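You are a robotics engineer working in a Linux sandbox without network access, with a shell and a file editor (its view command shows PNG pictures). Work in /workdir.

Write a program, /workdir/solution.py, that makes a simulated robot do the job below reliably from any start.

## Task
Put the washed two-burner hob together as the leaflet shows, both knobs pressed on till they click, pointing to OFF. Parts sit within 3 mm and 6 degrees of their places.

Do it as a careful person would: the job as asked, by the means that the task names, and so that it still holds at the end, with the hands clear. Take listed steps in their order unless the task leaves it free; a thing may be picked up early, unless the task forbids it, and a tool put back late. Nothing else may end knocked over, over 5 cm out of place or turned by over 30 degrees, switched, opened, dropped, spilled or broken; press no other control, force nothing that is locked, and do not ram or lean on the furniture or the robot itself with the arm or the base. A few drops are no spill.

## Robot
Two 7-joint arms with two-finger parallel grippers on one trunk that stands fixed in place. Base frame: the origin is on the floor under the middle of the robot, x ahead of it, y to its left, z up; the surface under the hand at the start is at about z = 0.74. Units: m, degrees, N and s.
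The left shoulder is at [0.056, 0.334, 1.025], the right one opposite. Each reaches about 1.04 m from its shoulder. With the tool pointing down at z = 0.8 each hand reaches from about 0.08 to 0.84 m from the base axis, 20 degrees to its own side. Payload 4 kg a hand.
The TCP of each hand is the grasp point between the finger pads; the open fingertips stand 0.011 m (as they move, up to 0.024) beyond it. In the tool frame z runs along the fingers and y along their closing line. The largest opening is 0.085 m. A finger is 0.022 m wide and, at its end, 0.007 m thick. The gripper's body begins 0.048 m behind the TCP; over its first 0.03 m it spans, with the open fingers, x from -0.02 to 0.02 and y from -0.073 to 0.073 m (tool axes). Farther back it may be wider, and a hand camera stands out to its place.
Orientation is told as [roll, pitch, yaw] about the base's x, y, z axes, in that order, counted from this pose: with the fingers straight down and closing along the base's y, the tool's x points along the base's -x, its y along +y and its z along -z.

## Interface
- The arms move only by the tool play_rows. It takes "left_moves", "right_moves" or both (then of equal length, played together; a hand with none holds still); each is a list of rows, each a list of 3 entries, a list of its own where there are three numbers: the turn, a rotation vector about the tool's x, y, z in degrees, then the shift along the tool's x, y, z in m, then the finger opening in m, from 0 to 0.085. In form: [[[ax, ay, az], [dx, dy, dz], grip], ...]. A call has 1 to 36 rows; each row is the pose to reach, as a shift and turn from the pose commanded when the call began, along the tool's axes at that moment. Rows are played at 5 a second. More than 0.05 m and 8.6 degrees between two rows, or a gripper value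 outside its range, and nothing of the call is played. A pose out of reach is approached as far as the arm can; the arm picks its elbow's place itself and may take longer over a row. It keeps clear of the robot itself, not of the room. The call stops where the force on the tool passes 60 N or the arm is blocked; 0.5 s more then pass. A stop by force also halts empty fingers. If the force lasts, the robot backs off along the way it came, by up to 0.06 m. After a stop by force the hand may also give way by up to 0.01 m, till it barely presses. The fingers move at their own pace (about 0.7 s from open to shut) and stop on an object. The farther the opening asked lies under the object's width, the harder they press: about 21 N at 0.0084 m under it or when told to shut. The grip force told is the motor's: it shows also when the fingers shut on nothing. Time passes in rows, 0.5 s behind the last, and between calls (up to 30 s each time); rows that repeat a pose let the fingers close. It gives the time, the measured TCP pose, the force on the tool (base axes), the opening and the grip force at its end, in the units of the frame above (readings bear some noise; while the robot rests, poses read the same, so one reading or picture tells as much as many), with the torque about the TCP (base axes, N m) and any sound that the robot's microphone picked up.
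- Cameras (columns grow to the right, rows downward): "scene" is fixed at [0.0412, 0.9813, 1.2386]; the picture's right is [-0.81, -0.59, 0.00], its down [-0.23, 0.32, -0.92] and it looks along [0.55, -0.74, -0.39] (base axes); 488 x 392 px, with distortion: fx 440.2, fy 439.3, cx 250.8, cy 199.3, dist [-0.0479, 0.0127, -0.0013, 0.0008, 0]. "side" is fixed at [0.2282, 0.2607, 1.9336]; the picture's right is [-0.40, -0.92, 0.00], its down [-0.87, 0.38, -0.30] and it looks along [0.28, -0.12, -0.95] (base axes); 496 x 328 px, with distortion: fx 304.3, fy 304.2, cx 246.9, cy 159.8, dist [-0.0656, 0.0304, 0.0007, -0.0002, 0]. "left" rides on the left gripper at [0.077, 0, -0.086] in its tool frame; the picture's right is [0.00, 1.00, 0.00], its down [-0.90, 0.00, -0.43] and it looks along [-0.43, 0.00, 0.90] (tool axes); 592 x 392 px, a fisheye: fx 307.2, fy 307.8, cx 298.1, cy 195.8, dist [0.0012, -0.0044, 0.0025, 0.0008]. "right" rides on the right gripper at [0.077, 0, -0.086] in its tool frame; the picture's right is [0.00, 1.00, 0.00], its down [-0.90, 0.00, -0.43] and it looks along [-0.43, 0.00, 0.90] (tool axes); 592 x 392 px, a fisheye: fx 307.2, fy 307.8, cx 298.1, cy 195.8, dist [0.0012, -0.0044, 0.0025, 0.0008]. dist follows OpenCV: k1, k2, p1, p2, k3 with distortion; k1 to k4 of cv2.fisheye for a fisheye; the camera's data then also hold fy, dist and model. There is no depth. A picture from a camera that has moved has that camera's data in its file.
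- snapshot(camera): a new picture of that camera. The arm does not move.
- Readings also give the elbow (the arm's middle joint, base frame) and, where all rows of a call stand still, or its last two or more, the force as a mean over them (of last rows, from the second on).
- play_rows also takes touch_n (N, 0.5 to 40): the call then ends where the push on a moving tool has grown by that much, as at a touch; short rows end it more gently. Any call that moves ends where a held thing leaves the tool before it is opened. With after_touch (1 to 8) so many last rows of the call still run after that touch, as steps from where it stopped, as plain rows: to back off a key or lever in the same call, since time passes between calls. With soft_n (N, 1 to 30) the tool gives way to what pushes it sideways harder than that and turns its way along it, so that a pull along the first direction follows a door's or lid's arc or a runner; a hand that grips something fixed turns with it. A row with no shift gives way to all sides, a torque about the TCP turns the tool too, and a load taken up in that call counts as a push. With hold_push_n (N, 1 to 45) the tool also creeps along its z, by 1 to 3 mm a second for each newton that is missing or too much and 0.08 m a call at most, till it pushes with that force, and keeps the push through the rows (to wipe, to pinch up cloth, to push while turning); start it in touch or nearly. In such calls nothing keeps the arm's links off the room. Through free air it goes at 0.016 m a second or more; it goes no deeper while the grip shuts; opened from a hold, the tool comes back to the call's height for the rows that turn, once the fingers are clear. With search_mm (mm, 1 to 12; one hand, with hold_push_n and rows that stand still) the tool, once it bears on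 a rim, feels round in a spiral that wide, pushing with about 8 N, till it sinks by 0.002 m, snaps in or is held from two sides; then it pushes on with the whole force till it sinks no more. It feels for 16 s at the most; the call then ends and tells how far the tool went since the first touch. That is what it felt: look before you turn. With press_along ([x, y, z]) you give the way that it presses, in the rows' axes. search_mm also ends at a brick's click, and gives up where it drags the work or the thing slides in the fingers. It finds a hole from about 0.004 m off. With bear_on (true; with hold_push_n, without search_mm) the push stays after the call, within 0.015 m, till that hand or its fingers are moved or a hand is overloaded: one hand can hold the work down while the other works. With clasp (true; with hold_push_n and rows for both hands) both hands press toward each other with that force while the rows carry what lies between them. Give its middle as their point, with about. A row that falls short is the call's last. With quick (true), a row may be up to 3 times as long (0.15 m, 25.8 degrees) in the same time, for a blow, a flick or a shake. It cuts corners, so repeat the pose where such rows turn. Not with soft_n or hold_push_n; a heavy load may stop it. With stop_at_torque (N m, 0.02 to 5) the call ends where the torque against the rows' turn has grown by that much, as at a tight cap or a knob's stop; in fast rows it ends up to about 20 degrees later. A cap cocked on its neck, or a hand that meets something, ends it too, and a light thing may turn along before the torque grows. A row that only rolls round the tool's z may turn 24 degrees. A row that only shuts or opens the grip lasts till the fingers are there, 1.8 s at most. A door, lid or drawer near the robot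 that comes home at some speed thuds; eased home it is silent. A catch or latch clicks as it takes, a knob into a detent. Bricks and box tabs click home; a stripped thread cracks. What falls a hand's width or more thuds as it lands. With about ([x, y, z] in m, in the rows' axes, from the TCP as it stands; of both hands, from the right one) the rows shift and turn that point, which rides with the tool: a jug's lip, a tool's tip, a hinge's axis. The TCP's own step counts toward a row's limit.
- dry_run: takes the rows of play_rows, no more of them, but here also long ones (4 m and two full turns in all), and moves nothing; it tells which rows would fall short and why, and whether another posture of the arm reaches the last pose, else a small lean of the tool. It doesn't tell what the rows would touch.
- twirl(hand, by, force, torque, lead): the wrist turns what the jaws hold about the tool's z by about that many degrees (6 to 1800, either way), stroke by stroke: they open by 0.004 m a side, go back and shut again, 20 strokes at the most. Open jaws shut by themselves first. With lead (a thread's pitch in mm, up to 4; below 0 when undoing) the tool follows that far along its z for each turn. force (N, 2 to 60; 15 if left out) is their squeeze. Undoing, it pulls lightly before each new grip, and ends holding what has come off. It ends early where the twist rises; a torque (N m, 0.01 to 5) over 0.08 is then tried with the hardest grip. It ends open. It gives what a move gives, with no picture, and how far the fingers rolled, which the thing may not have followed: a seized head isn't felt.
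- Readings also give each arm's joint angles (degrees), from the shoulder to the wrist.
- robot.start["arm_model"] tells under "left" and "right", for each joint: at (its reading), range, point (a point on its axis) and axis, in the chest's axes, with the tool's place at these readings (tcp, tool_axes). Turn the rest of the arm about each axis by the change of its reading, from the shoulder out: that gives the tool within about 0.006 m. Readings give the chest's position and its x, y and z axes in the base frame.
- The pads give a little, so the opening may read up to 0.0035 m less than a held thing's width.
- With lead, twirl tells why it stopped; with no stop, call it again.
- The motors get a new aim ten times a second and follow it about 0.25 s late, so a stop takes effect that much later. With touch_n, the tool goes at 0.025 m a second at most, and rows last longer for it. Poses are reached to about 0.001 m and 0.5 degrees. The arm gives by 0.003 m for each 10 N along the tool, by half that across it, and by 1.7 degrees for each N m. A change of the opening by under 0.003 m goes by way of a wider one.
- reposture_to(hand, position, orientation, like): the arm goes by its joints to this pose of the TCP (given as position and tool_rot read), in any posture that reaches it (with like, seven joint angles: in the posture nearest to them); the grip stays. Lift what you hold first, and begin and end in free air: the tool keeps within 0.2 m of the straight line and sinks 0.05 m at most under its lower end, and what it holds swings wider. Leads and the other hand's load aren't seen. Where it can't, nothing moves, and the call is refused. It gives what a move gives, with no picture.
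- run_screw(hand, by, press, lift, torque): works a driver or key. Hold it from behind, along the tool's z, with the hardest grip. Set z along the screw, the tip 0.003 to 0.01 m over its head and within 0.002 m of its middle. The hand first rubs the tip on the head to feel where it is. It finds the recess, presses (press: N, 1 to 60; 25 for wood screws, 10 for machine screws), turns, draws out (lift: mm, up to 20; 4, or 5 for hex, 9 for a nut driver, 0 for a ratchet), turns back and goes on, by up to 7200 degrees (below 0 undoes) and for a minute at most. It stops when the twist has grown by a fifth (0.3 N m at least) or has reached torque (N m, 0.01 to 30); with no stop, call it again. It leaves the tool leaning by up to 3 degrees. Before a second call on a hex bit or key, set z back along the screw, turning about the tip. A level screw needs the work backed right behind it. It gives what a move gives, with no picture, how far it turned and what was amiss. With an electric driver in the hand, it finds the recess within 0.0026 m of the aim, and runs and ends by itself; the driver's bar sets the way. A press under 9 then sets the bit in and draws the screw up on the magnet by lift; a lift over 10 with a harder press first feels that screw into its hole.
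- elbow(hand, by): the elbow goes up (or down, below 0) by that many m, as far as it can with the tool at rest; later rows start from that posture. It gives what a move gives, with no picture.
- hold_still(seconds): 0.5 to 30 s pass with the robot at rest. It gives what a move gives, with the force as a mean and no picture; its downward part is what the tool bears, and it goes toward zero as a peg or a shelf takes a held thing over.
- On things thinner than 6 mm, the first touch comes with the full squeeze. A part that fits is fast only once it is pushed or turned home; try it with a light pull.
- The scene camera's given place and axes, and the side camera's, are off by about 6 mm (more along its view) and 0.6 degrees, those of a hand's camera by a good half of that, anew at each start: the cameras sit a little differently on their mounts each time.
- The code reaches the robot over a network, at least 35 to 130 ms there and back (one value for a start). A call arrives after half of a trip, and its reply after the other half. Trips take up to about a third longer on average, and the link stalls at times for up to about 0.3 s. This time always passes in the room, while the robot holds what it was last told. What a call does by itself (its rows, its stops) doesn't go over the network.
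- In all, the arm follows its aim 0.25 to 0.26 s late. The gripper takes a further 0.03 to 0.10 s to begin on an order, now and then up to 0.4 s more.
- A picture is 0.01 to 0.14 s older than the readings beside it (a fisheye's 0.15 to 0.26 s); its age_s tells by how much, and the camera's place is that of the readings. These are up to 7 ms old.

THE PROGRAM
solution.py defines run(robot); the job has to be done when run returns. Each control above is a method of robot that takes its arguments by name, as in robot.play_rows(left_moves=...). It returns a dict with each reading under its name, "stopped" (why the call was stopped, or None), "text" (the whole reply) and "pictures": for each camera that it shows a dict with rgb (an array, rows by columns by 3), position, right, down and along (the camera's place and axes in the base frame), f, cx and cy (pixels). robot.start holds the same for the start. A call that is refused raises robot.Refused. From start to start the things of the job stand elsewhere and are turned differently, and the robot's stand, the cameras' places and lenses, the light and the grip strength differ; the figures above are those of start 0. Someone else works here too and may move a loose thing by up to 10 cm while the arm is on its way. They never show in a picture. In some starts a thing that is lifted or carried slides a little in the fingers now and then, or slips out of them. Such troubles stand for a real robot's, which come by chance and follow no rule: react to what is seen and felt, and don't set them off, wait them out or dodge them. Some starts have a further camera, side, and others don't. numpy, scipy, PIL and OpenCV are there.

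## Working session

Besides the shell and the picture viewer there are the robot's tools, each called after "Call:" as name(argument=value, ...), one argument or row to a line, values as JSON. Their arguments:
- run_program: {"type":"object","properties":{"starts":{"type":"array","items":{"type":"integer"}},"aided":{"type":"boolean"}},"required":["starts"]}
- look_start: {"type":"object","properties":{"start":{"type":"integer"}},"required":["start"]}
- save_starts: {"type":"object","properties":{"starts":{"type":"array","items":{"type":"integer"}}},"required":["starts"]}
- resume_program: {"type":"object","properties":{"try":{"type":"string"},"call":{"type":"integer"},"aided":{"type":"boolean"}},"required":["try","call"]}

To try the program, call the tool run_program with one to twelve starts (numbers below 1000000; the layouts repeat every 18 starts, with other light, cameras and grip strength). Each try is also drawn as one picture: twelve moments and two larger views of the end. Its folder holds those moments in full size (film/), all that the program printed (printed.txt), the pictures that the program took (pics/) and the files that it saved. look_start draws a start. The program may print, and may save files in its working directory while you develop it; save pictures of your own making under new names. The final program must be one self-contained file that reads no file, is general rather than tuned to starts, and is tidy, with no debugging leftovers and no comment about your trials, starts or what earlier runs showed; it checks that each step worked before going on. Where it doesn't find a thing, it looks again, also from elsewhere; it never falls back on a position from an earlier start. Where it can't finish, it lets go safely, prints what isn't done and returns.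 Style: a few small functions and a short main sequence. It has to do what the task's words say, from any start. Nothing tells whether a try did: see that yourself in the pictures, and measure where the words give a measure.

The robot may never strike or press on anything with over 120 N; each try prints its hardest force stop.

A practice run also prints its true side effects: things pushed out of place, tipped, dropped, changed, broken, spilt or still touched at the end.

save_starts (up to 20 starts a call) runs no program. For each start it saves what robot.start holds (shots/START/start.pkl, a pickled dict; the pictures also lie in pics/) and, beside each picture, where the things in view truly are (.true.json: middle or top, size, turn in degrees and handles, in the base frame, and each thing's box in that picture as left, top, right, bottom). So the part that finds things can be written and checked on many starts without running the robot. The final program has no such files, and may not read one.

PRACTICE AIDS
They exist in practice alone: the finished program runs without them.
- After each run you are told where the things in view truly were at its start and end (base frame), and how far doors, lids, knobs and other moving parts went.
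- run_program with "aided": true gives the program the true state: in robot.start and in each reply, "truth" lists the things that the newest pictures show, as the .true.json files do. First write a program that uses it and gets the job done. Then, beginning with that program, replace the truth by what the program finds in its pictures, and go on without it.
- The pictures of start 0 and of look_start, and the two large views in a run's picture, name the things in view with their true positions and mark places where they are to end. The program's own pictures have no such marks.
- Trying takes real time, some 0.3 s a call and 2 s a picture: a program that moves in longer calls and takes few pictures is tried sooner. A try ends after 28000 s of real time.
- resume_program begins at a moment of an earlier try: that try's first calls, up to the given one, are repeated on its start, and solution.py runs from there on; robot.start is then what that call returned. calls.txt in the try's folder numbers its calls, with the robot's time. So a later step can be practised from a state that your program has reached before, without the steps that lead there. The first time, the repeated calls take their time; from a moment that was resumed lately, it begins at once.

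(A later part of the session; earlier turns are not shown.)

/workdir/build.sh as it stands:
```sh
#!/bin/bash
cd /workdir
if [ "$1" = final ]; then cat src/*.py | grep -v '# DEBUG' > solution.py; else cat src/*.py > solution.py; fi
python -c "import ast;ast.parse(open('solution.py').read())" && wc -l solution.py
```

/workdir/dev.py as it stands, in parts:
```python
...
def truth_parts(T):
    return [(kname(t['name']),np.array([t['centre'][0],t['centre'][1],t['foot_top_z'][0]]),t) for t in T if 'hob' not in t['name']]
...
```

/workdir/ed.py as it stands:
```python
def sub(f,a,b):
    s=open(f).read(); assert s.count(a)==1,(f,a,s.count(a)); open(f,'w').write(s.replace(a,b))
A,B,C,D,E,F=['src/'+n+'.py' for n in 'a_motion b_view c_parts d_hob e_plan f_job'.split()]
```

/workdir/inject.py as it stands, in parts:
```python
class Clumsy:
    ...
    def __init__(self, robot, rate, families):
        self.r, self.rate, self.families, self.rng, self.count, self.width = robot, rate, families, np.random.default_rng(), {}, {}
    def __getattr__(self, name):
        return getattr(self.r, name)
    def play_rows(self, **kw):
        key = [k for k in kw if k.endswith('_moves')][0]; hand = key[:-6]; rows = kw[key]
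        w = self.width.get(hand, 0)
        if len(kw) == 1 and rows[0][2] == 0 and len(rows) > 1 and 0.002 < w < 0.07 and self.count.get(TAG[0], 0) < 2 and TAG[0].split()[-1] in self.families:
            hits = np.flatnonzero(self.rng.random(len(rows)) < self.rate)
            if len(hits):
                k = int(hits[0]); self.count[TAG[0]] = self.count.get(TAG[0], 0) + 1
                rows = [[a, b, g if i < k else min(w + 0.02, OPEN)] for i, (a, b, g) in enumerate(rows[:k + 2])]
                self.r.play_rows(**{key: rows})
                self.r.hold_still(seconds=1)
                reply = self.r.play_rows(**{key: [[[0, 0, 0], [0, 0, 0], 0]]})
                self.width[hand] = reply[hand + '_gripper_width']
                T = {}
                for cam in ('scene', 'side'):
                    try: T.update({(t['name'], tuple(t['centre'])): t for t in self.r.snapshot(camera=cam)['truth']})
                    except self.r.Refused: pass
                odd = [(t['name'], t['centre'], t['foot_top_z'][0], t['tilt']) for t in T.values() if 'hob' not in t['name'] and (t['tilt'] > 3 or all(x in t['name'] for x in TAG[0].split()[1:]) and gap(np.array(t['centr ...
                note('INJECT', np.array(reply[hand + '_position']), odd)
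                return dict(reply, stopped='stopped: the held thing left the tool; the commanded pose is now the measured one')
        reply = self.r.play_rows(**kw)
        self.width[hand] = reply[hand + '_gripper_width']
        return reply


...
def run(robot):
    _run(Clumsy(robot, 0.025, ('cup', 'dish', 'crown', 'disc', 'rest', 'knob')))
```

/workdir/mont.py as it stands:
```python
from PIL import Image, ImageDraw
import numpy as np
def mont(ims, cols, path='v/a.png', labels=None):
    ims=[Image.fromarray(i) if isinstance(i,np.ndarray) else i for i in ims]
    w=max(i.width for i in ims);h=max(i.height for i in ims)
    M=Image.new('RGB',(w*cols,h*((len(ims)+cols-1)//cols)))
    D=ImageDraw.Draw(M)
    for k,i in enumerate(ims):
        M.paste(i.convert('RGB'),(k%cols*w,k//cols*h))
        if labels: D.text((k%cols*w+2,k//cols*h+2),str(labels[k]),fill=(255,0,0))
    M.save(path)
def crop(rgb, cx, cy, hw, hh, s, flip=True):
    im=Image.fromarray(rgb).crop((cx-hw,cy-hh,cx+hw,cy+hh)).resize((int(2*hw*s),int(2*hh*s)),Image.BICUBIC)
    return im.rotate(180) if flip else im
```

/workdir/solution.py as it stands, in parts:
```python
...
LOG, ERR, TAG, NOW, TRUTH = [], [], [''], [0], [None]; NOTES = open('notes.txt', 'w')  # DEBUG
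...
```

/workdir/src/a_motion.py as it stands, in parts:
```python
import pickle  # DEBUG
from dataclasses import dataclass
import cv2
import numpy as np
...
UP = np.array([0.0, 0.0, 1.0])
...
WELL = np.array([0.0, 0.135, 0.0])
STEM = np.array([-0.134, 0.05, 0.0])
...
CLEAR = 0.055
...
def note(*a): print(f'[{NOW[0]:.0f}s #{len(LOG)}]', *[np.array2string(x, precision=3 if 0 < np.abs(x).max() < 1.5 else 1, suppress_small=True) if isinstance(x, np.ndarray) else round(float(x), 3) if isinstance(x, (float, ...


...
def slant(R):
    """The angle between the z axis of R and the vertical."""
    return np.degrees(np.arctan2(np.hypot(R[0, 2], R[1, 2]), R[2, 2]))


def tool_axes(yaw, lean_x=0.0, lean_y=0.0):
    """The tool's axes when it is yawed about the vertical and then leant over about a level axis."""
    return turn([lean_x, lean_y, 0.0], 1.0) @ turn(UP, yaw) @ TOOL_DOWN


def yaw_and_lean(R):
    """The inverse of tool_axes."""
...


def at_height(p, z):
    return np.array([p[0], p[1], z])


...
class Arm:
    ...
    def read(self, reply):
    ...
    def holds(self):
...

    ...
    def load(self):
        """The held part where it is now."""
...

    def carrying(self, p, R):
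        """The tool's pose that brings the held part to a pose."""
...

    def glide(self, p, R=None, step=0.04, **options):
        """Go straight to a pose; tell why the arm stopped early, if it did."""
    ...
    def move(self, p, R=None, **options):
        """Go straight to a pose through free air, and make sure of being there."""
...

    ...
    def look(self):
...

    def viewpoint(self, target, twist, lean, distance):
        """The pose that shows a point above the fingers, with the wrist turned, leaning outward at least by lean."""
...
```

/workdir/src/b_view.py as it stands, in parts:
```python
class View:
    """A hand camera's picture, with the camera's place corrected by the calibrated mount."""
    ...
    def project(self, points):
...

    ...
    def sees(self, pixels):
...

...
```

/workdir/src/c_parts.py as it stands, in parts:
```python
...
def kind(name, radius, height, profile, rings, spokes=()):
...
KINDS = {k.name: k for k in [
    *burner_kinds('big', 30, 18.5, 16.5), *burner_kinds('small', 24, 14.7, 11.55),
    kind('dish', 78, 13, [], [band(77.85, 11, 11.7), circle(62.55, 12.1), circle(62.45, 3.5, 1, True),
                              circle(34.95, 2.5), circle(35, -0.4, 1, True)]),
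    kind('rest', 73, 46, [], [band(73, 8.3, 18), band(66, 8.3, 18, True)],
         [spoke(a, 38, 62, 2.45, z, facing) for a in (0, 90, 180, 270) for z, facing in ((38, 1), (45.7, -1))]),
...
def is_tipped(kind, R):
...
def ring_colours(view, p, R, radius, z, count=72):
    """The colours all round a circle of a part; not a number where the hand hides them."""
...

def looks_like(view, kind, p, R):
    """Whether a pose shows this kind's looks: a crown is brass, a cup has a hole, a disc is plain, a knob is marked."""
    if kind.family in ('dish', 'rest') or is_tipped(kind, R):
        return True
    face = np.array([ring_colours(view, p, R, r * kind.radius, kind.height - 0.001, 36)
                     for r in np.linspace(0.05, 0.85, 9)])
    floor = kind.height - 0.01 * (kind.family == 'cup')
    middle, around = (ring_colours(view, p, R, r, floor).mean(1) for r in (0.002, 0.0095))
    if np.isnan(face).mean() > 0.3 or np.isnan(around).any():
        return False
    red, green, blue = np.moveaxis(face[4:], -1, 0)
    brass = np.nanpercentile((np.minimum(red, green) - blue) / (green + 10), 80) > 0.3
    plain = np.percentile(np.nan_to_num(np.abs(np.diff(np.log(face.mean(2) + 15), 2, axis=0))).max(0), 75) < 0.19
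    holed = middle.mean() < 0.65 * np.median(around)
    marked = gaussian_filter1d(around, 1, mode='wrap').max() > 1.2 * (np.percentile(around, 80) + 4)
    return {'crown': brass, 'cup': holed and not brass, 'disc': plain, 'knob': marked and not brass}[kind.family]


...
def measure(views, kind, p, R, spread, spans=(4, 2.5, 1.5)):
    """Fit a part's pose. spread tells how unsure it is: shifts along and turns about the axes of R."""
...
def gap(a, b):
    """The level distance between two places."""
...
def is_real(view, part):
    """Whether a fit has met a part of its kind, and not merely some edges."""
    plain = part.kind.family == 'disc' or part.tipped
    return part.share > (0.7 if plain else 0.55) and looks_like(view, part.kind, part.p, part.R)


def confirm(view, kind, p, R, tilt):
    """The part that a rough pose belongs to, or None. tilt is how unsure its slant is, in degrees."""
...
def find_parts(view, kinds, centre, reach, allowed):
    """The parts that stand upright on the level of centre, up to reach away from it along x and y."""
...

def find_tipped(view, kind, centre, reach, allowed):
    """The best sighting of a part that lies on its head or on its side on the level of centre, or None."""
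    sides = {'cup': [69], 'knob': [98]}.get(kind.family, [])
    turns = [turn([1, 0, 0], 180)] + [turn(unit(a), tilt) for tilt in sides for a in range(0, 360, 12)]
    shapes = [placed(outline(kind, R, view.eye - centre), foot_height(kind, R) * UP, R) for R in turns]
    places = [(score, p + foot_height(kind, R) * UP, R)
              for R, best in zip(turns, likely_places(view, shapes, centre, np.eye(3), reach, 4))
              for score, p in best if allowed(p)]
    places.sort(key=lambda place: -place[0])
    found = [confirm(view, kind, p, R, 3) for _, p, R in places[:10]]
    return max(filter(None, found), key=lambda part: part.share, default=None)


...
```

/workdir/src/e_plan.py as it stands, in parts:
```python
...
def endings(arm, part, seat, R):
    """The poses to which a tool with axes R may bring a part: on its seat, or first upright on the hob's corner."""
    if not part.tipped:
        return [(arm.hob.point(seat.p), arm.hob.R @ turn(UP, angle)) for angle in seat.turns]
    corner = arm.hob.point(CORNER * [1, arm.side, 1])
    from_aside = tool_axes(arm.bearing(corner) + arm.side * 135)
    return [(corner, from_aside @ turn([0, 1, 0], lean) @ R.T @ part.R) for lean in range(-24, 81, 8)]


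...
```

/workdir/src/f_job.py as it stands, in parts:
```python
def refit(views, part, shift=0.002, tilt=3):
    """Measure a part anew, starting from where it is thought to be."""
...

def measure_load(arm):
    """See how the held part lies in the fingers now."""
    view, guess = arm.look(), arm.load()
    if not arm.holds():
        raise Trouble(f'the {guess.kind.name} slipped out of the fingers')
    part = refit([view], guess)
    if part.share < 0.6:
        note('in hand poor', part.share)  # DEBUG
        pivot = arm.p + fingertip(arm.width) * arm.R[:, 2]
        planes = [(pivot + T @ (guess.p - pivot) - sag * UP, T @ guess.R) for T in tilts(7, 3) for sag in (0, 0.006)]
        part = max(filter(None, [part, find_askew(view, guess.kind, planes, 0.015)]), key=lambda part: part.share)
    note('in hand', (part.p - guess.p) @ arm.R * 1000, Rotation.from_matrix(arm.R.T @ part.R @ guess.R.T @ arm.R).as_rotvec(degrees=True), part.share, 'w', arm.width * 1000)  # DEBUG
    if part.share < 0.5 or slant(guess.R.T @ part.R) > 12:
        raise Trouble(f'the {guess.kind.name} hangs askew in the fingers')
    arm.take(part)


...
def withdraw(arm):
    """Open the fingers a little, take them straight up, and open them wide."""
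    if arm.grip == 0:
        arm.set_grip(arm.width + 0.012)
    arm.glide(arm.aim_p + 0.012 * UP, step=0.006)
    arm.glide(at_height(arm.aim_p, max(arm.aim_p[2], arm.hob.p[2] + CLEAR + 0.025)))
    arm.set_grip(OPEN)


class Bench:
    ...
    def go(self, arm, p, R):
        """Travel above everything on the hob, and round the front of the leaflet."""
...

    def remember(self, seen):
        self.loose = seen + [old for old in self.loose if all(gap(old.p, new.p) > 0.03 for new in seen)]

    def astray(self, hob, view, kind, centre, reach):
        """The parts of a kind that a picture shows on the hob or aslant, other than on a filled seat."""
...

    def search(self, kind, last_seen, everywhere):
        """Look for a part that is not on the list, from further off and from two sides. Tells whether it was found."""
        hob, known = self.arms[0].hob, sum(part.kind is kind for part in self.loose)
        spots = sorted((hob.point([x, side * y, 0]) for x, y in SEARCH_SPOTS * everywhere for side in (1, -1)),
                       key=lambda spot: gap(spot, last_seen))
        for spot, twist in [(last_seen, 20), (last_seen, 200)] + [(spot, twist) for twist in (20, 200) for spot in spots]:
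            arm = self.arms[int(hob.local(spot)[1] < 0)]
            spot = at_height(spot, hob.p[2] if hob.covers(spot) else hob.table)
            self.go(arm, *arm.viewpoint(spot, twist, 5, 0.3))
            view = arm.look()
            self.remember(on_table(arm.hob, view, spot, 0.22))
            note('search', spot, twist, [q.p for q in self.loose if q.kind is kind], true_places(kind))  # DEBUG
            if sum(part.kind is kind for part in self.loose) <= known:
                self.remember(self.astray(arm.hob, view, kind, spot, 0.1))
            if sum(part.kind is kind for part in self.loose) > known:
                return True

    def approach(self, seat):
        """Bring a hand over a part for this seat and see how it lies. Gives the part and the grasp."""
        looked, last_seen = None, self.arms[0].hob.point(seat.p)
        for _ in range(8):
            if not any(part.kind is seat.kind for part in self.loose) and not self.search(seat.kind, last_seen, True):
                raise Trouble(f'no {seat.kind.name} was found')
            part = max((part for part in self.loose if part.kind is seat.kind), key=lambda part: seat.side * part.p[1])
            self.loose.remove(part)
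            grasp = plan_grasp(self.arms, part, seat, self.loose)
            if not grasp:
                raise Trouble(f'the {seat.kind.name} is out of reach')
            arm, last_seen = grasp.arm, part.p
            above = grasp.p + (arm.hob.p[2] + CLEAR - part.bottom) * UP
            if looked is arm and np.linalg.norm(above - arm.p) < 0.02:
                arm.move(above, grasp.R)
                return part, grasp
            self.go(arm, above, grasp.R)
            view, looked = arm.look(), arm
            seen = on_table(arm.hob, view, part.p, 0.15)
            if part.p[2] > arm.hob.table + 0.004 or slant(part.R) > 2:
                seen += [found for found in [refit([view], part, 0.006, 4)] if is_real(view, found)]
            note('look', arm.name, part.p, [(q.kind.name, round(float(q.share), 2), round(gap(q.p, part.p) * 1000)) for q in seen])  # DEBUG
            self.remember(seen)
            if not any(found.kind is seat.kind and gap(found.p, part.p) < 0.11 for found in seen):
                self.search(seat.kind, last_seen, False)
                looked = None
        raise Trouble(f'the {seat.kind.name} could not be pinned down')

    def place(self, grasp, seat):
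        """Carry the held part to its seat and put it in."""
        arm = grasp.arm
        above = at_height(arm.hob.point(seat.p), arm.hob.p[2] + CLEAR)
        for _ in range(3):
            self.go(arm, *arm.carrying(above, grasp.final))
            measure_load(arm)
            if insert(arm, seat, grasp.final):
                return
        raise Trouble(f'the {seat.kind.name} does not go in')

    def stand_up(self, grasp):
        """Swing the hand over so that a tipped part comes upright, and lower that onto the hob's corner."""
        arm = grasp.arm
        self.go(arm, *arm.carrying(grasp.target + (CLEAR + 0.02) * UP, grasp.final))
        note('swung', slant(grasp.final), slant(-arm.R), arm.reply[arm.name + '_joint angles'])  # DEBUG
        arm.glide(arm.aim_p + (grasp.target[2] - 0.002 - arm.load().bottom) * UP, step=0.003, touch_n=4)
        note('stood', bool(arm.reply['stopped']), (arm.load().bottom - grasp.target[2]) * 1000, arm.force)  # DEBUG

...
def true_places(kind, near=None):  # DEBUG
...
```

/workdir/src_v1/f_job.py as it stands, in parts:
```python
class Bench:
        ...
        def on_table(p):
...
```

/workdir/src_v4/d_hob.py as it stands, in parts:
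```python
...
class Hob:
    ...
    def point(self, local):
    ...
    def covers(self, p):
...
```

View /workdir/v/a.png

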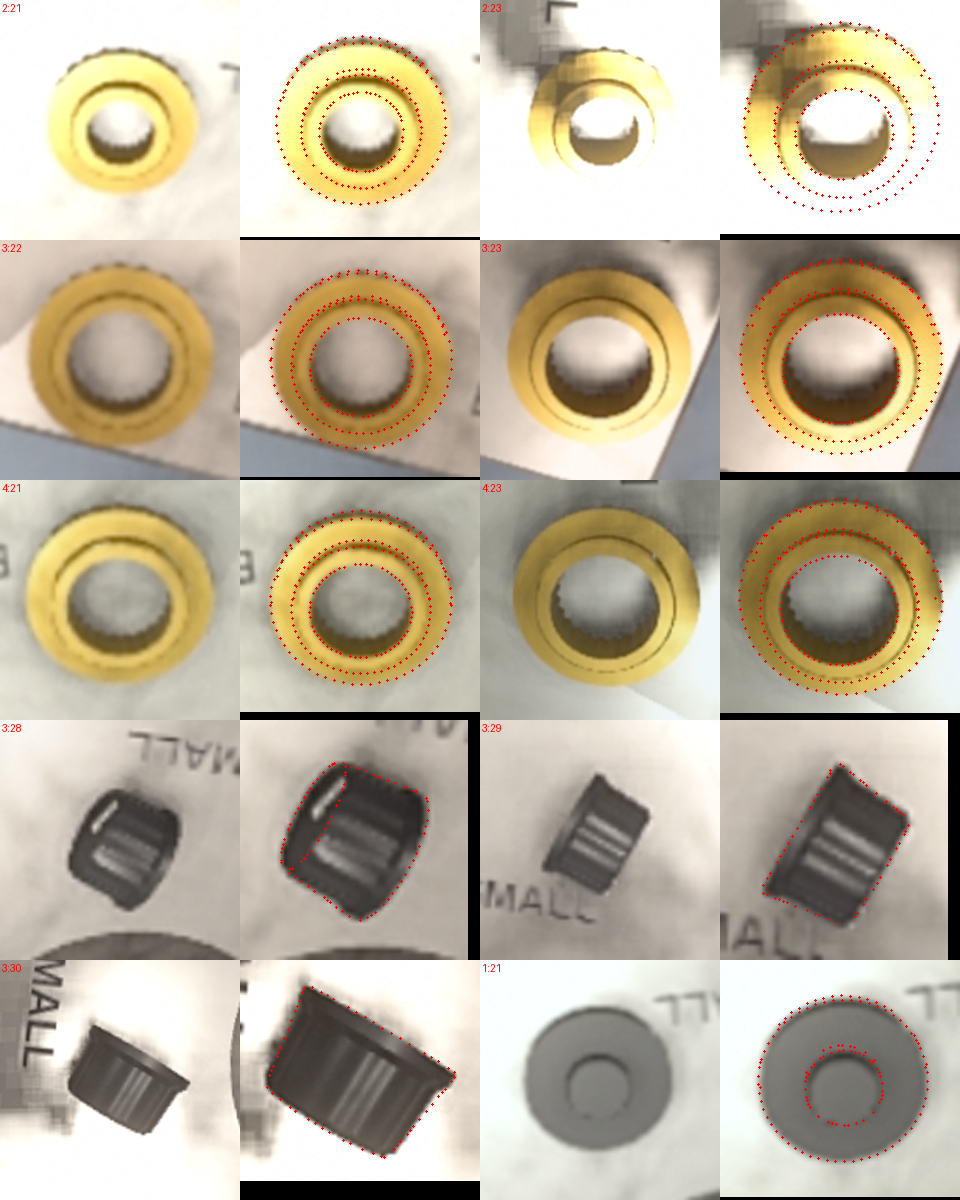

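```bash
cd /workdir && cat > t26.py <<'EOF'
exec(open('dev.py').read())
def stat(v,K,p,R,z):
    t=np.array([np.log(ring_colours(v,p,R,K.radius-d,z,144).mean(1)+15) for d in (0.003,0.0045,0.006)]).mean(0)
    if np.isnan(t).any(): return None
    F=np.abs(np.fft.rfft(t*1.0))/72
    return F
rows=[];ims=[]
for d in sorted(glob.glob('runs/022*')):
    L=pickle.load(open(d+'/log.pkl','rb'))
    mounts={s['arm']:s['mount'] for s in L}
    for i,s in enumerate(L[:70]):
        if not s['truth']: continue
        v=View(s,mounts[s['arm']])
        for n,p,t in truth_parts(s['truth']):
            if 'crown' in n and p[2]<0.745 and v.sees(v.project(p[None]))[0] and np.linalg.norm(p-v.eye)<0.42:
                f=confirm(v,KINDS[n],p,np.eye(3),0.1)
                if f is None: continue
                F=stat(v,f.kind,f.p,f.R,f.kind.height)
                if F is None: continue
                k=15+np.argmax(F[15:]); rows.append((n[0],np.linalg.norm(p-v.eye),k,F[k],np.sqrt(np.sum(F[16:40]**2)),F[24] if n[0]=='b' else F[20],d[-2:],i))
import collections
print(collections.Counter((r[0],int(r[2])) for r in rows))
for lo,hi in ((0,.2),(.2,.3),(.3,.36),(.36,.42)):
    a=np.array([r[3:6] for r in rows if lo<r[1]<=hi]); print(lo,len(a),np.percentile(a,[0,5,50],axis=0).T.round(3).tolist())
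for d,n,idx,p in [('2','small crown',(21,22,23),[0.523,-0.117,0.806]),('3','big crown',(21,22,23),[0.561,0.315,0.806]),('4','big crown',(21,22,23),[0.47,0.158,0.806])]:
    L=pickle.load(open(f'runs/024_start{d}/log.pkl','rb'))
    for i in idx:
        s=L[i-1]; v=View(s,s['mount']); f=measure([v],KINDS[n],np.array(p),np.eye(3),[.003,.003,.001,.1,.1,5])
        F=stat(v,f.kind,f.p,f.R,f.kind.height); k=15+np.argmax(F[15:]); print(d,i,k,F[k].round(3),np.sqrt(np.sum(F[16:40]**2)).round(3))
EOF
time python t26.py
```

```text
Counter({('s', 23): 78, ('b', 23): 64, ('b', 22): 2, ('b', 25): 1, ('b', 71): 1, ('b', 17): 1, ('b', 47): 1, ('b', 19): 1})
0 35 [[0.009, 0.012, 0.026], [0.013, 0.019, 0.033], [0.001, 0.001, 0.005]]
0.2 46 [[0.015, 0.022, 0.054], [0.017, 0.025, 0.064], [0.0, 0.001, 0.004]]
0.3 32 [[0.013, 0.014, 0.031], [0.016, 0.018, 0.036], [0.0, 0.0, 0.003]]
0.36 36 [[0.001, 0.003, 0.024], [0.002, 0.006, 0.029], [0.0, 0.001, 0.002]]
2 21 17 0.003 0.006
2 22 15 0.006 0.01
2 23 16 0.011 0.02
3 21 16 0.004 0.01
3 22 15 0.004 0.007
3 23 15 0.009 0.011
4 21 15 0.005 0.01
4 22 15 0.005 0.008
4 23 18 0.006 0.016
real	0m23.602s
user	0m16.867s
sys	0m1.342s
```

```bash
cd /workdir && cat > t27.py <<'EOF'
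exec(open('dev.py').read())
is_real0=is_real
def groove(v,K,p,R):
    z=K.height*(R[2,2]>0)+0.006*(R[2,2]<0)
    t=np.array([np.log(ring_colours(v,p,R,K.radius-d,z,144).mean(1)+15) for d in (0.003,0.0045,0.006)]).mean(0)
    t=np.nan_to_num(t-gaussian_filter1d(t,3,mode='wrap'))
    F=np.abs(np.fft.rfft(t))/72
    return F[23],F[23]/np.mean(np.r_[F[16:21],F[26:31]])
def test(v,n,p,z):
    global is_real
    is_real=lambda v,p: True
    f=find_tipped(v,KINDS[n],at_height(p,z),0.006,lambda p:True)
    is_real=is_real0
    return (f.share,*(groove(v,f.kind,f.p,f.R) if 'crown' in n else (0,0)),slant(f.R)) if f else (0,0,0,0)
rows=[]
for d in sorted(glob.glob('runs/022*')+glob.glob('runs/021*')):
    L=pickle.load(open(d+'/log.pkl','rb'))
    for i,s in enumerate(L):
        if not s['truth'] or not s['tag'] or s['tag'].split()[-1] not in('crown','disc') or 'part' in s: continue
        v=View(s,s['mount'])
        for n,p,t in truth_parts(s['truth']):
            if s['tag'].endswith(n) and p[2]<0.745 and np.linalg.norm(p-v.eye)<0.26 and s['width']>0.06:
                rows.append((n,np.linalg.norm(p-v.eye),*test(v,n,p,0.74)))
for fam in('big crown','small crown','big disc','small disc'):
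    a=np.array([r[1:] for r in rows if r[0]==fam]); print(fam,len(a),np.percentile(a,[0,5,50,95,100],axis=0).T.round(3).tolist())
for d,n,idx,p in [('2','small crown',(21,22,23),[0.523,-0.117,0.806]),('3','big crown',(21,22,23),[0.561,0.315,0.806]),('4','big crown',(21,22,23),[0.47,0.158,0.806]),('1','small disc',(21,22,23),[0.577,-0.207,0.813]),('5','small disc',(29,30,31),[0.526,-0.06,0.813])]:
    L=pickle.load(open(f'runs/024_start{d}/log.pkl','rb'))
    for i in idx:
        s=L[i-1]; v=View(s,s['mount']); print(d,n,i,np.round(test(v,n,np.array(p),0.806),3),[(q.kind.name,round(float(q.share),2)) for q in find_parts(v,KINDS.values(),at_height(p,0.806),0.02,lambda p:True)])
EOF
time python t27.py
```

```text
big crown 13 [[0.238, 0.238, 0.242, 0.252, 0.254], [0.429, 0.442, 0.518, 0.578, 0.579], [0.022, 0.026, 0.045, 0.068, 0.073], [4.643, 4.818, 8.458, 12.678, 17.518], [171.442, 171.906, 173.5, 176.986, 178.544]]
small crown 12 [[0.237, 0.238, 0.244, 0.254, 0.256], [0.451, 0.455, 0.561, 0.591, 0.591], [0.006, 0.034, 0.082, 0.125, 0.133], [3.718, 8.661, 18.861, 35.736, 43.086], [171.106, 171.262, 174.313, 178.436, 179.209]]
big disc 12 [[0.237, 0.237, 0.243, 0.251, 0.252], [0.509, 0.517, 0.561, 0.641, 0.665], [0.0, 0.0, 0.0, 0.0, 0.0], [0.0, 0.0, 0.0, 0.0, 0.0], [176.576, 177.021, 178.553, 179.421, 179.547]]
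small disc 12 [[0.235, 0.238, 0.246, 0.255, 0.255], [0.641, 0.644, 0.708, 0.786, 0.786], [0.0, 0.0, 0.0, 0.0, 0.0], [0.0, 0.0, 0.0, 0.0, 0.0], [174.104, 174.211, 177.209, 179.554, 179.652]]
2 small crown 21 [  0.704   0.001   0.329 176.051] [('small crown', 0.67)]
2 small crown 22 [  0.79    0.002   0.794 178.728] [('small crown', 0.69)]
2 small crown 23 [  0.566   0.005   1.057 175.901] []
3 big crown 21 [  0.731   0.002   1.127 179.129] [('big crown', 0.74)]
3 big crown 22 [  0.9     0.003   1.565 179.376] [('big crown', 0.83)]
3 big crown 23 [  0.643   0.002   0.817 177.84 ] []
4 big crown 21 [  0.79    0.003   1.103 179.292] [('big crown', 0.74)]
4 big crown 22 [  0.948   0.004   2.275 179.055] [('big crown', 0.79)]
4 big crown 23 [  0.622   0.004   1.303 178.801] [('big crown', 0.7)]
1 small disc 21 [  0.803   0.      0.    173.632] []
1 small disc 22 [  0.841   0.      0.    175.309] []
1 small disc 23 [  0.852   0.      0.    176.778] []
5 small disc 29 [  0.774   0.      0.    173.62 ] []
5 small disc 30 [  0.847   0.      0.    175.931] []
5 small disc 31 [  0.788   0.      0.    176.426] []
real	0m26.536s
user	0m26.396s
sys	0m0.286s
```

```bash
cd /workdir && cat > e1.py <<'EOF'
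exec(open('ed.py').read())
sub(C,'''def looks_like(view, kind, p, R):
    """Whether a pose shows this kind's looks: a crown is brass, a cup has a hole, a disc is plain, a knob is marked."""
    if kind.family in ('dish', 'rest') or is_tipped(kind, R):
        return True
    face = np.array([ring_colours(view, p, R, r * kind.radius, kind.height - 0.001, 36)
                     for r in np.linspace(0.05, 0.85, 9)])
''','''def is_grooved(view, kind, p, R, z):
    """Whether the face at height z shows the 23 grooves of a crown's top."""
    tones = np.log(ring_colours(view, p, R, kind.radius - 0.0045, z, 144).mean(1) + 15)
    waves = np.abs(np.fft.rfft(np.nan_to_num(tones - gaussian_filter1d(tones, 3, mode='wrap'))))
    return waves[23] > 3 * np.mean([waves[16:21], waves[26:31]])


def looks_like(view, kind, p, R):
    """Whether a pose shows this kind's looks: a crown is brass, a cup has a hole, a disc is plain, a knob is marked."""
    tipped = is_tipped(kind, R)
    if kind.family in ('dish', 'rest') or tipped and kind.family in ('cup', 'knob'):
        return True
    top = 0.006 if tipped else kind.height - 0.001
    face = np.array([ring_colours(view, p, R, r * kind.radius, top, 36) for r in np.linspace(0.05, 0.85, 9)])
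''')
sub(C,'''    return {'crown': brass, 'cup': holed and not brass, 'disc': plain, 'knob': marked and not brass}[kind.family]''',
'''    return {'crown': brass and not (tipped and is_grooved(view, kind, p, R, top)), 'disc': plain != tipped,
            'cup': holed and not brass, 'knob': marked and not brass}[kind.family]''')
sub(C,'''    plain = part.kind.family == 'disc' or part.tipped
    return part.share > (0.7 if plain else 0.55) and looks_like(view, part.kind, part.p, part.R)''',
'''    needed = 0.7 if part.kind.family == 'disc' else 0.6 if part.tipped else 0.55
    return part.share > needed and looks_like(view, part.kind, part.p, part.R)''')
sub(C,"def find_tipped(view, kind, centre, reach, allowed):","def find_tipped(view, kind, centre, reach, allowed=lambda p: True):")
sub(C,"'knob': [98]}","'knob': [92]}")
sub(E,"arm.side * 135)","arm.side * 100)")
sub(F,'''    arm.glide(at_height(arm.aim_p, max(arm.aim_p[2], arm.hob.p[2] + CLEAR + 0.025)))
''','''    arm.glide(at_height(arm.aim_p, max(arm.aim_p[2], arm.hob.p[2] + CLEAR + 0.025)))
    if slant(-arm.aim_R) > 60:
        arm.glide(arm.aim_p + 0.02 * UP, unleant(arm.aim_R))
''')
sub(A,'''def at_height(p, z):''','''def unleant(R):
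    return tool_axes(yaw_and_lean(R)[0])


def at_height(p, z):''')
sub(F,'''        self.go(arm, *arm.carrying(grasp.target + (CLEAR + 0.02) * UP, grasp.final))
''','''        p, R = arm.carrying(grasp.target + (CLEAR + 0.02) * UP, grasp.final)
        self.go(arm, p, unleant(R))
        arm.move(p, R)
''')
sub(F,'''    def search(self, kind, last_seen, everywhere):''','''    def tipped_over(self, arm, view, kind, centre):
        """The parts of a kind that a picture shows on their side or head, and a second look bears out."""
        hob, found = arm.hob, []
        known = [part.p for part in self.loose] + [hob.point(p * [1, side, 1]) for p in (WELL, STEM) for side in (1, -1)]
        for z in (hob.table, hob.p[2]):
            part = find_tipped(view, kind, at_height(centre, z), 0.15,
                               lambda p: hob.covers(p) == (z > hob.table) and all(gap(p, q) > 0.012 for q in known))
            if part:
                self.go(arm, *arm.viewpoint(part.p, 110, 5, 0.25))
                again = arm.look()
                note('tipped?', part.p, slant(part.R), part.share, true_places(kind))  # DEBUG
                part = measure([again], kind, part.p, part.R, [0.003] * 3 + [3, 3, 0.01], (7, 4, 2.5, 1.5))
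                note('tipped:', part.p, slant(part.R), part.share, is_real(again, part))  # DEBUG
                found += [part] * int(is_real(again, part))
        return found

    def search(self, kind, last_seen, everywhere):''')
sub(F,'''        hob, known = self.arms[0].hob, sum(part.kind is kind for part in self.loose)
''','''        hob, known = self.arms[0].hob, len(self.listed(kind))
''')
sub(F,'''            if sum(part.kind is kind for part in self.loose) <= known:
                self.remember(self.astray(arm.hob, view, kind, spot, 0.1))
            if sum(part.kind is kind for part in self.loose) > known:
                return True
''','''            if len(self.listed(kind)) <= known:
                self.remember(self.astray(arm.hob, view, kind, spot, 0.1))
            if len(self.listed(kind)) <= known and len(kind.profile):
                self.remember(self.tipped_over(arm, view, kind, spot))
            if len(self.listed(kind)) > known:
                return True
''')
sub(F,'''    def remember(self, seen):''','''    def listed(self, kind):
        return [part for part in self.loose if part.kind is kind]

    def remember(self, seen):''')
sub(F,'''            if not any(part.kind is seat.kind for part in self.loose) and not''','''            if not self.listed(seat.kind) and not''')
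sub(F,"max((part for part in self.loose if part.kind is seat.kind), key=","max(self.listed(seat.kind), key=")
sub(F,'''            view, looked = arm.look(), arm
            seen = on_table(arm.hob, view, part.p, 0.15)
            if part.p[2] > arm.hob.table + 0.004 or slant(part.R) > 2:
                seen += [found for found in [refit([view], part, 0.006, 4)] if is_real(view, found)]
''','''            seen, looked = look_closely(arm, part), arm
''')
sub(F,'''def measure_load(arm):''','''def look_closely(arm, part):
    """The parts that lie round about the place where one was seen. A crown or a disc may prove to be upside down."""
    view, again = arm.look(), []
    if part.p[2] > arm.hob.table + 0.004 or slant(part.R) > 2:
        again = [refit([view], part, 0.006, 4)]
    if part.kind.family in ('crown', 'disc'):
        again.append(find_tipped(view, part.kind, at_height(part.p, part.bottom), 0.01))
    again = [found for found in again if found and is_real(view, found)][-1:]
    return again + [other for other in on_table(arm.hob, view, part.p, 0.15)
                    if all(gap(other.p, found.p) > 0.03 for found in again)]


def measure_load(arm):''')
sub(F,'''        arm = grasp.arm
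        if gap(arm.p, grasp.p) > 0.03:
            self.go(arm, at_height(grasp.p, arm.hob.p[2] + CLEAR + 2 * arm.held.kind.radius), grasp.R)
            arm.glide(grasp.p + arm.held.kind.radius * 2 * UP)
        arm.glide(at_height(arm.aim_p, grasp.p[2] - 0.003), step=0.005, touch_n=6)
''','''        arm = grasp.arm
        with suppress(Trouble):
            if gap(arm.p, grasp.p) > 0.03:
                self.go(arm, at_height(grasp.p, arm.hob.p[2] + CLEAR + 2 * arm.held.kind.radius), grasp.R)
                arm.move(grasp.p + arm.held.kind.radius * 2 * UP)
        if arm.holds():
            arm.glide(at_height(arm.aim_p, grasp.p[2] - 0.003), step=0.005, touch_n=6)
''')
sub(A,"from dataclasses import dataclass\n","from contextlib import suppress\nfrom dataclasses import dataclass\n\n")
EOF
python e1.py && sed -i 's/(q.kind.name, round(float(q.share), 2), round(gap(q.p, part.p) \* 1000))/(q.kind.name, round(float(q.share), 2), round(gap(q.p, part.p) * 1000), round(slant(q.R)))/' src/f_job.py && cat > t28.py <<'EOF'
exec(open('dev.py').read())
n_=0;bad=0
for d in sorted(glob.glob('runs/022*')+glob.glob('runs/021*')+glob.glob('runs/020*')+glob.glob('runs/019*')):
    try: L=pickle.load(open(d+'/log.pkl','rb'))
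    except: continue
    for i,s in enumerate(L):
        if not s['truth'] or not s['tag'] or s['tag'].split()[-1] not in('crown','disc','cup','dish') or 'part' in s: continue
        v=View(s,s['mount'])
        for n,p,t in truth_parts(s['truth']):
            if n.split()[-1] in('crown','disc') and p[2]<0.745 and t['tilt']<5 and np.linalg.norm(p-v.eye)<0.29 and v.sees(v.project(p[None]))[0]:
                f=find_tipped(v,KINDS[n],at_height(p,0.74),0.01); n_+=1
                if f: bad+=1; print(d,i,n,f.share,np.linalg.norm(p-v.eye))
print(n_,bad)
for d,n,idx,p in [('2','small crown',(21,22,23),[0.523,-0.117,0.806]),('3','big crown',(21,22,23),[0.561,0.315,0.806]),('4','big crown',(21,22,23),[0.47,0.158,0.806]),('1','small disc',(21,22,23),[0.577,-0.207,0.813]),('5','small disc',(29,30,31),[0.526,-0.06,0.813])]:
    L=pickle.load(open(f'runs/024_start{d}/log.pkl','rb'))
    for i in idx:
        s=L[i-1]; v=View(s,s['mount']); f=find_tipped(v,KINDS[n],at_height(p,0.806),0.01); print(f and round(f.share,2),end=' ')
EOF
time python t28.py; python t22.py
```

```text
126 0
0.7 0.79 None 0.73 0.9 0.64 0.79 0.95 0.62 0.8 0.84 0.85 0.77 0.85 0.79 19 30 0.65 70 [ 0.026 -0.125 -0.421] 3.9
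19 31 0.74 72 [ 0.267 -0.367 -0.653] 4.2
20 19 0.89 66 [ 0.598 -1.274 -0.949] 4.9
20 20 0.76 68 [ 2.748 -0.544  1.296] 4.7
21 24 0.64 72 [-0.55  -1.43   1.235] 3.6
21 25 0.73 71 [-0.116 -1.325  1.257] 3.4
22 86 0.79 176 [ 0.685  0.219 -0.952] 0.2
22 87 0.85 179 [ 1.411  0.78  -1.034] 0.2
23 79 0.75 179 [-2.232 -0.892  0.573] 0.2
23 80 0.91 172 [-1.778  0.119 -1.176] 0.2
25 30 0.7 70 [ 1.137 -0.955 -1.219] 3.3
25 31 0.7 68 [ -10.531 -115.163   -2.365] 3.8
real	0m12.728s
user	0m12.115s
sys	0m0.597s
```

```bash
cd /workdir && cat > e1.py <<'EOF'
exec(open('ed.py').read())
sub(F,'''        known = [part.p for part in self.loose] + [hob.point(p * [1, side, 1]) for p in (WELL, STEM) for side in (1, -1)]
        for z in (hob.table, hob.p[2]):
            part = find_tipped(view, kind, at_height(centre, z), 0.15,
                               lambda p: hob.covers(p) == (z > hob.table) and all(gap(p, q) > 0.012 for q in known))
''','''        known = [(part.p, 0.03) for part in self.loose] + [(hob.point(side * WELL), 0.012) for side in (1, -1)]
        for z in (hob.table, hob.p[2]):
            part = find_tipped(view, kind, at_height(centre, z), 0.15,
                               lambda p: hob.covers(p) == (z > hob.table) and all(gap(p, q) > r for q, r in known))
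''')
sub('inject.py',"0.002 < w < 0.07 and","0.002 < w < 0.07 and self.z.get(hand, 0) > 0.855 and rows[-1][1][2] < 0.02 and")
sub('inject.py',"np.random.default_rng(), {}, {}\n","np.random.default_rng(), {}, {}\n        self.z = {}\n")
sub('inject.py',"        self.width[hand] = reply[hand + '_gripper_width']\n        return reply","        self.width[hand] = reply[hand + '_gripper_width']; self.z[hand] = reply[hand + '_position'][2]\n        return reply")
sub('inject.py',"self.count.get(TAG[0], 0) < 2","self.count.get(TAG[0], 0) < 1")
sub('inject.py',"0.025, ('cup', 'dish', 'crown', 'disc', 'rest', 'knob')","0.06, ('cup', 'crown', 'disc', 'knob')")
EOF
python e1.py && ./build.sh && cat inject.py >> solution.py
```

```text
1181 solution.py
```

Call:
run_program(
  starts=[19,20,21,22,23,24],
  aided=true,
)

```text
start 19: the program ran to its end; ended at 942 s after 232 calls; force stops 0; side effects: hob2 cup big on the floor; picture: runs/026_start19/film.png
truly, at the start (base frame, m): big burner cup middle [0.436, 0.263, 0.758], turned 152.0 degrees; spill dish middle [0.615, 0.354, 0.746], turned -69.0 degrees; big flame crown middle [0.463, -0.13, 0.748], turned -110.0 degrees; big burner disc middle [0.464, 0.374, 0.747], turned -11.0 degrees; pot rest middle [0.835, 0.395, 0.763], turned -104.0 degrees; small burner cup middle [0.46, -0.267, 0.758], turned -69.0 degrees; spill dish middle [0.601, -0.417, 0.746], turned -94.0 degrees; small flame crown middle [0.44, 0.171, 0.748], turned -27.0 degrees; small burner disc middle [0.473, -0.345, 0.747], turned 7.0 degrees; pot rest middle [0.838, -0.486, 0.763], turned -16.0 degrees; control knob middle [0.491, 0.059, 0.751], turned 93.0 degrees; control knob middle [0.463, -0.033, 0.751], turned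 -140.0 degrees; two-burner hob middle [0.671, -0.027, 0.779], turned -90.0 degrees
truly, at the end (base frame, m): spill dish middle [0.615, 0.354, 0.746], turned -69.0 degrees; big flame crown middle [0.463, -0.13, 0.748], turned -110.0 degrees; big burner disc middle [0.464, 0.374, 0.747], turned -11.0 degrees; pot rest middle [0.835, 0.395, 0.763], turned -104.0 degrees; small burner cup middle [0.46, -0.267, 0.758], turned -69.0 degrees; spill dish middle [0.601, -0.417, 0.746], turned -94.0 degrees; small flame crown middle [0.44, 0.17, 0.748], turned -27.0 degrees; small burner disc middle [0.473, -0.345, 0.747], turned 7.0 degrees; pot rest middle [0.838, -0.486, 0.763], turned -16.0 degrees; control knob middle [0.491, 0.059, 0.751], turned 93.0 degrees; control knob middle [0.463, -0.033, 0.751], turned -140.0 degrees
Stopped: no big cup was found
Not done: left cup, right cup, left dish, right dish, left crown, right crown, left disc, right disc, left rest, right rest, left knob, right knob

start 20: the program ran to its end; ended at 834 s after 433 calls; force stops 0; side effects: none; picture: runs/026_start20/film.png
truly, at the start (base frame, m): big burner cup middle [0.421, 0.312, 0.758], turned -75.0 degrees; spill dish middle [0.56, 0.514, 0.746], turned 72.0 degrees; big flame crown middle [0.399, -0.05, 0.748], turned -82.0 degrees; big burner disc middle [0.381, 0.408, 0.747], turned -59.0 degrees; pot rest middle [0.783, 0.463, 0.763], turned -81.0 degrees; small burner cup middle [0.371, -0.169, 0.758], turned 13.0 degrees; spill dish middle [0.535, -0.326, 0.746], turned -90.0 degrees; small flame crown middle [0.403, 0.165, 0.748], turned -93.0 degrees; small burner disc middle [0.4, -0.267, 0.747], turned -130.0 degrees; pot rest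 middle [0.745, -0.351, 0.763], turned 47.0 degrees; control knob middle [0.376, 0.039, 0.751], turned 101.0 degrees; control knob middle [0.436, 0.039, 0.751], turned 30.0 degrees; two-burner hob middle [0.621, 0.073, 0.779], turned -90.0 degrees
truly, at the end (base frame, m): big burner cup middle [0.641, 0.208, 0.794], turned -90.0 degrees; spill dish middle [0.56, 0.514, 0.746], turned 72.0 degrees; big flame crown middle [0.399, -0.05, 0.748], turned -82.0 degrees; big burner disc middle [0.381, 0.408, 0.747], turned -59.0 degrees; pot rest middle [0.783, 0.463, 0.763], turned -81.0 degrees; small burner cup middle [0.414, -0.085, 0.769], turned 43.0 degrees; spill dish middle [0.535, -0.326, 0.746], turned -90.0 degrees; small flame crown middle [0.403, 0.165, 0.748], turned -93.0 degrees; small burner disc middle [0.4, -0.267, 0.747], turned -130.0 degrees; pot rest middle [0.745, -0.351, 0.763], turned 47.0 degrees; control knob middle [0.376, 0.039, 0.751], turned 101.0 degrees; control knob middle [0.436, 0.039, 0.751], turned 30.0 degrees
Stopped: the right small cup could not be seated
Not done: right cup, left dish, right dish, left crown, right crown, left disc, right disc, left rest, right rest, left knob, right knob

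start 21: the program ran to its end; ended at 562 s after 218 calls; force stops 0; side effects: none; picture: runs/026_start21/film.png
truly, at the start (base frame, m): big burner cup middle [0.464, 0.269, 0.758], turned -167.0 degrees; spill dish middle [0.661, 0.514, 0.746], turned -78.0 degrees; big flame crown middle [0.472, 0.019, 0.748], turned -83.0 degrees; big burner disc middle [0.433, 0.438, 0.747], turned -103.0 degrees; pot rest middle [0.915, 0.52, 0.763], turned -164.0 degrees; small burner cup middle [0.452, -0.093, 0.758], turned 66.0 degrees; spill dish middle [0.589, -0.309, 0.746], turned -89.0 degrees; small flame crown middle [0.455, 0.524, 0.748], turned 114.0 degrees; small burner disc middle [0.454, -0.177, 0.747], turned 100.0 degrees; pot rest middle [0.805, -0.279, 0.763], turned 10.0 degrees; control knob middle [0.46, 0.096, 0.751], turned 109.0 degrees; control knob middle [0.482, 0.167, 0.751], turned -110.0 degrees; two-burner hob middle [0.671, 0.123, 0.779], turned -90.0 degrees
truly, at the end (base frame, m): big burner cup middle [0.487, 0.23, 0.764], turned -157.0 degrees; spill dish middle [0.661, 0.514, 0.746], turned -78.0 degrees; big flame crown middle [0.472, 0.019, 0.748], turned -83.0 degrees; big burner disc middle [0.433, 0.438, 0.747], turned -103.0 degrees; pot rest middle [0.915, 0.52, 0.763], turned -164.0 degrees; small burner cup middle [0.452, -0.093, 0.758], turned 66.0 degrees; spill dish middle [0.589, -0.309, 0.746], turned -89.0 degrees; small flame crown middle [0.455, 0.524, 0.748], turned 114.0 degrees; small burner disc middle [0.454, -0.177, 0.747], turned 100.0 degrees; pot rest middle [0.805, -0.279, 0.763], turned 10.0 degrees; control knob middle [0.46, 0.096, 0.751], turned 109.0 degrees; control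 knob middle [0.482, 0.167, 0.751], turned -110.0 degrees
Stopped: the left big cup could not be seated
Not done: left cup, right cup, left dish, right dish, left crown, right crown, left disc, right disc, left rest, right rest, left knob, right knob

start 22: the program ran to its end; ended at 948 s after 634 calls; force stops 0; side effects: none; picture: runs/026_start22/film.png
truly, at the start (base frame, m): big burner cup middle [0.354, 0.185, 0.758], turned -162.0 degrees; spill dish middle [0.509, 0.355, 0.746], turned -98.0 degrees; big flame crown middle [0.366, -0.171, 0.748], turned -87.0 degrees; big burner disc middle [0.359, 0.369, 0.747], turned -84.0 degrees; pot rest middle [0.729, 0.41, 0.763], turned -129.0 degrees; small burner cup middle [0.343, -0.29, 0.758], turned 1.0 degrees; spill dish middle [0.501, -0.411, 0.746], turned -88.0 degrees; small flame crown middle [0.355, 0.101, 0.748], turned -102.0 degrees; small burner disc middle [0.369, -0.435, 0.747], turned 41.0 degrees; pot rest middle [0.77, -0.444, 0.763], turned 84.0 degrees; control knob middle [0.347, 0.027, 0.751], turned 50.0 degrees; control knob middle [0.377, -0.036, 0.751], turned -57.0 degrees; two-burner hob middle [0.571, -0.027, 0.779], turned -90.0 degrees; hob leaflet middle [0.84, -0.077, 0.873], turned -90.0 degrees
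truly, at the end (base frame, m): big burner cup middle [0.591, 0.107, 0.794], turned -159.0 degrees; spill dish middle [0.592, 0.108, 0.802], turned -116.0 degrees; big flame crown middle [0.591, 0.107, 0.815], turned -32.0 degrees; big burner disc middle [0.59, 0.107, 0.826], turned -114.0 degrees; pot rest middle [0.591, 0.108, 0.824], turned -180.0 degrees; small burner cup middle [0.591, -0.162, 0.794], turned 15.0 degrees; spill dish middle [0.591, -0.163, 0.802], turned -64.0 degrees; small flame crown middle [0.592, -0.162, 0.815], turned -147.0 degrees; small burner disc middle [0.592, -0.163, 0.826], turned 73.0 degrees; pot rest middle [0.591, -0.163, 0.824], turned 90.0 degrees; control knob middle [0.457, 0.023, 0.819], turned -90.0 degrees; control knob middle [0.457, -0.077, 0.819], turned -89.0 degrees

start 23: the program ran to its end; ended at 985 s after 687 calls; force stops 0; side effects: none; picture: runs/026_start23/film.png
truly, at the start (base frame, m): big burner cup middle [0.406, 0.264, 0.758], turned -92.0 degrees; spill dish middle [0.57, 0.586, 0.746], turned -71.0 degrees; big flame crown middle [0.414, 0.013, 0.748], turned -99.0 degrees; big burner disc middle [0.496, 0.422, 0.747], turned -92.0 degrees; pot rest middle [0.821, 0.501, 0.763], turned -108.0 degrees; small burner cup middle [0.388, -0.128, 0.758], turned -162.0 degrees; spill dish middle [0.521, -0.235, 0.746], turned -90.0 degrees; small flame crown middle [0.38, 0.488, 0.748], turned 123.0 degrees; small burner disc middle [0.392, -0.293, 0.747], turned -67.0 degrees; pot rest middle [0.781, -0.278, 0.763], turned -30.0 degrees; control knob middle [0.42, 0.187, 0.751], turned 26.0 degrees; control knob middle [0.424, 0.089, 0.751], turned -173.0 degrees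; two-burner hob middle [0.621, 0.122, 0.779], turned -90.0 degrees
truly, at the end (base frame, m): big burner cup middle [0.641, 0.257, 0.794], turned -93.0 degrees; spill dish middle [0.642, 0.257, 0.802], turned -109.0 degrees; big flame crown middle [0.641, 0.257, 0.815], turned -70.0 degrees; big burner disc middle [0.64, 0.257, 0.826], turned -125.0 degrees; pot rest middle [0.641, 0.257, 0.824], turned -89.0 degrees; small burner cup middle [0.641, -0.013, 0.794], turned -163.0 degrees; spill dish middle [0.64, -0.012, 0.802], turned -86.0 degrees; small flame crown middle [0.641, -0.012, 0.815], turned 68.0 degrees; small burner disc middle [0.641, -0.012, 0.826], turned -61.0 degrees; pot rest middle [0.64, -0.013, 0.824], turned 0.0 degrees; control knob middle [0.507, 0.172, 0.819], turned -91.0 degrees; control knob middle [0.507, 0.072, 0.819], turned -90.0 degrees

start 24: the program ran to its end; ended at 912 s after 394 calls; force stops 0; side effects: none; picture: runs/026_start24/film.png
truly, at the start (base frame, m): big burner cup middle [0.349, 0.272, 0.758], turned -95.0 degrees; spill dish middle [0.445, 0.492, 0.746], turned 66.0 degrees; big flame crown middle [0.372, -0.036, 0.748], turned 168.0 degrees; big burner disc middle [0.707, 0.385, 0.747], turned 8.0 degrees; pot rest middle [0.663, 0.53, 0.763], turned -13.0 degrees; small burner cup middle [0.361, -0.118, 0.758], turned 85.0 degrees; spill dish middle [0.525, -0.376, 0.746], turned -76.0 degrees; small flame crown middle [0.329, 0.172, 0.748], turned -29.0 degrees; small burner disc middle [0.374, -0.241, 0.747], turned 26.0 degrees; pot rest middle [0.734, -0.373, 0.763], turned 19.0 degrees; control knob middle [0.361, 0.1, 0.751], turned -20.0 degrees; control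 knob middle [0.377, 0.044, 0.751], turned -94.0 degrees; two-burner hob middle [0.571, 0.072, 0.779], turned -90.0 degrees
truly, at the end (base frame, m): big burner cup middle [0.591, 0.207, 0.794], turned -95.0 degrees; spill dish middle [0.445, 0.492, 0.746], turned 66.0 degrees; big flame crown middle [0.372, -0.036, 0.748], turned 168.0 degrees; big burner disc middle [0.707, 0.385, 0.747], turned 8.0 degrees; pot rest middle [0.663, 0.53, 0.763], turned -13.0 degrees; small burner cup middle [0.368, -0.103, 0.76], turned 127.0 degrees; spill dish middle [0.525, -0.376, 0.746], turned -76.0 degrees; small flame crown middle [0.329, 0.172, 0.748], turned -29.0 degrees; small burner disc middle [0.374, -0.241, 0.747], turned 26.0 degrees; pot rest middle [0.734, -0.373, 0.763], turned 19.0 degrees; control knob middle [0.361, 0.1, 0.751], turned -20.0 degrees; control knob middle [0.377, 0.044, 0.751], turned -94.0 degrees
Stopped: the right small cup could not be seated
Not done: right cup, left dish, right dish, left crown, right crown, left disc, right disc, left rest, right rest, left knob, right knob
```

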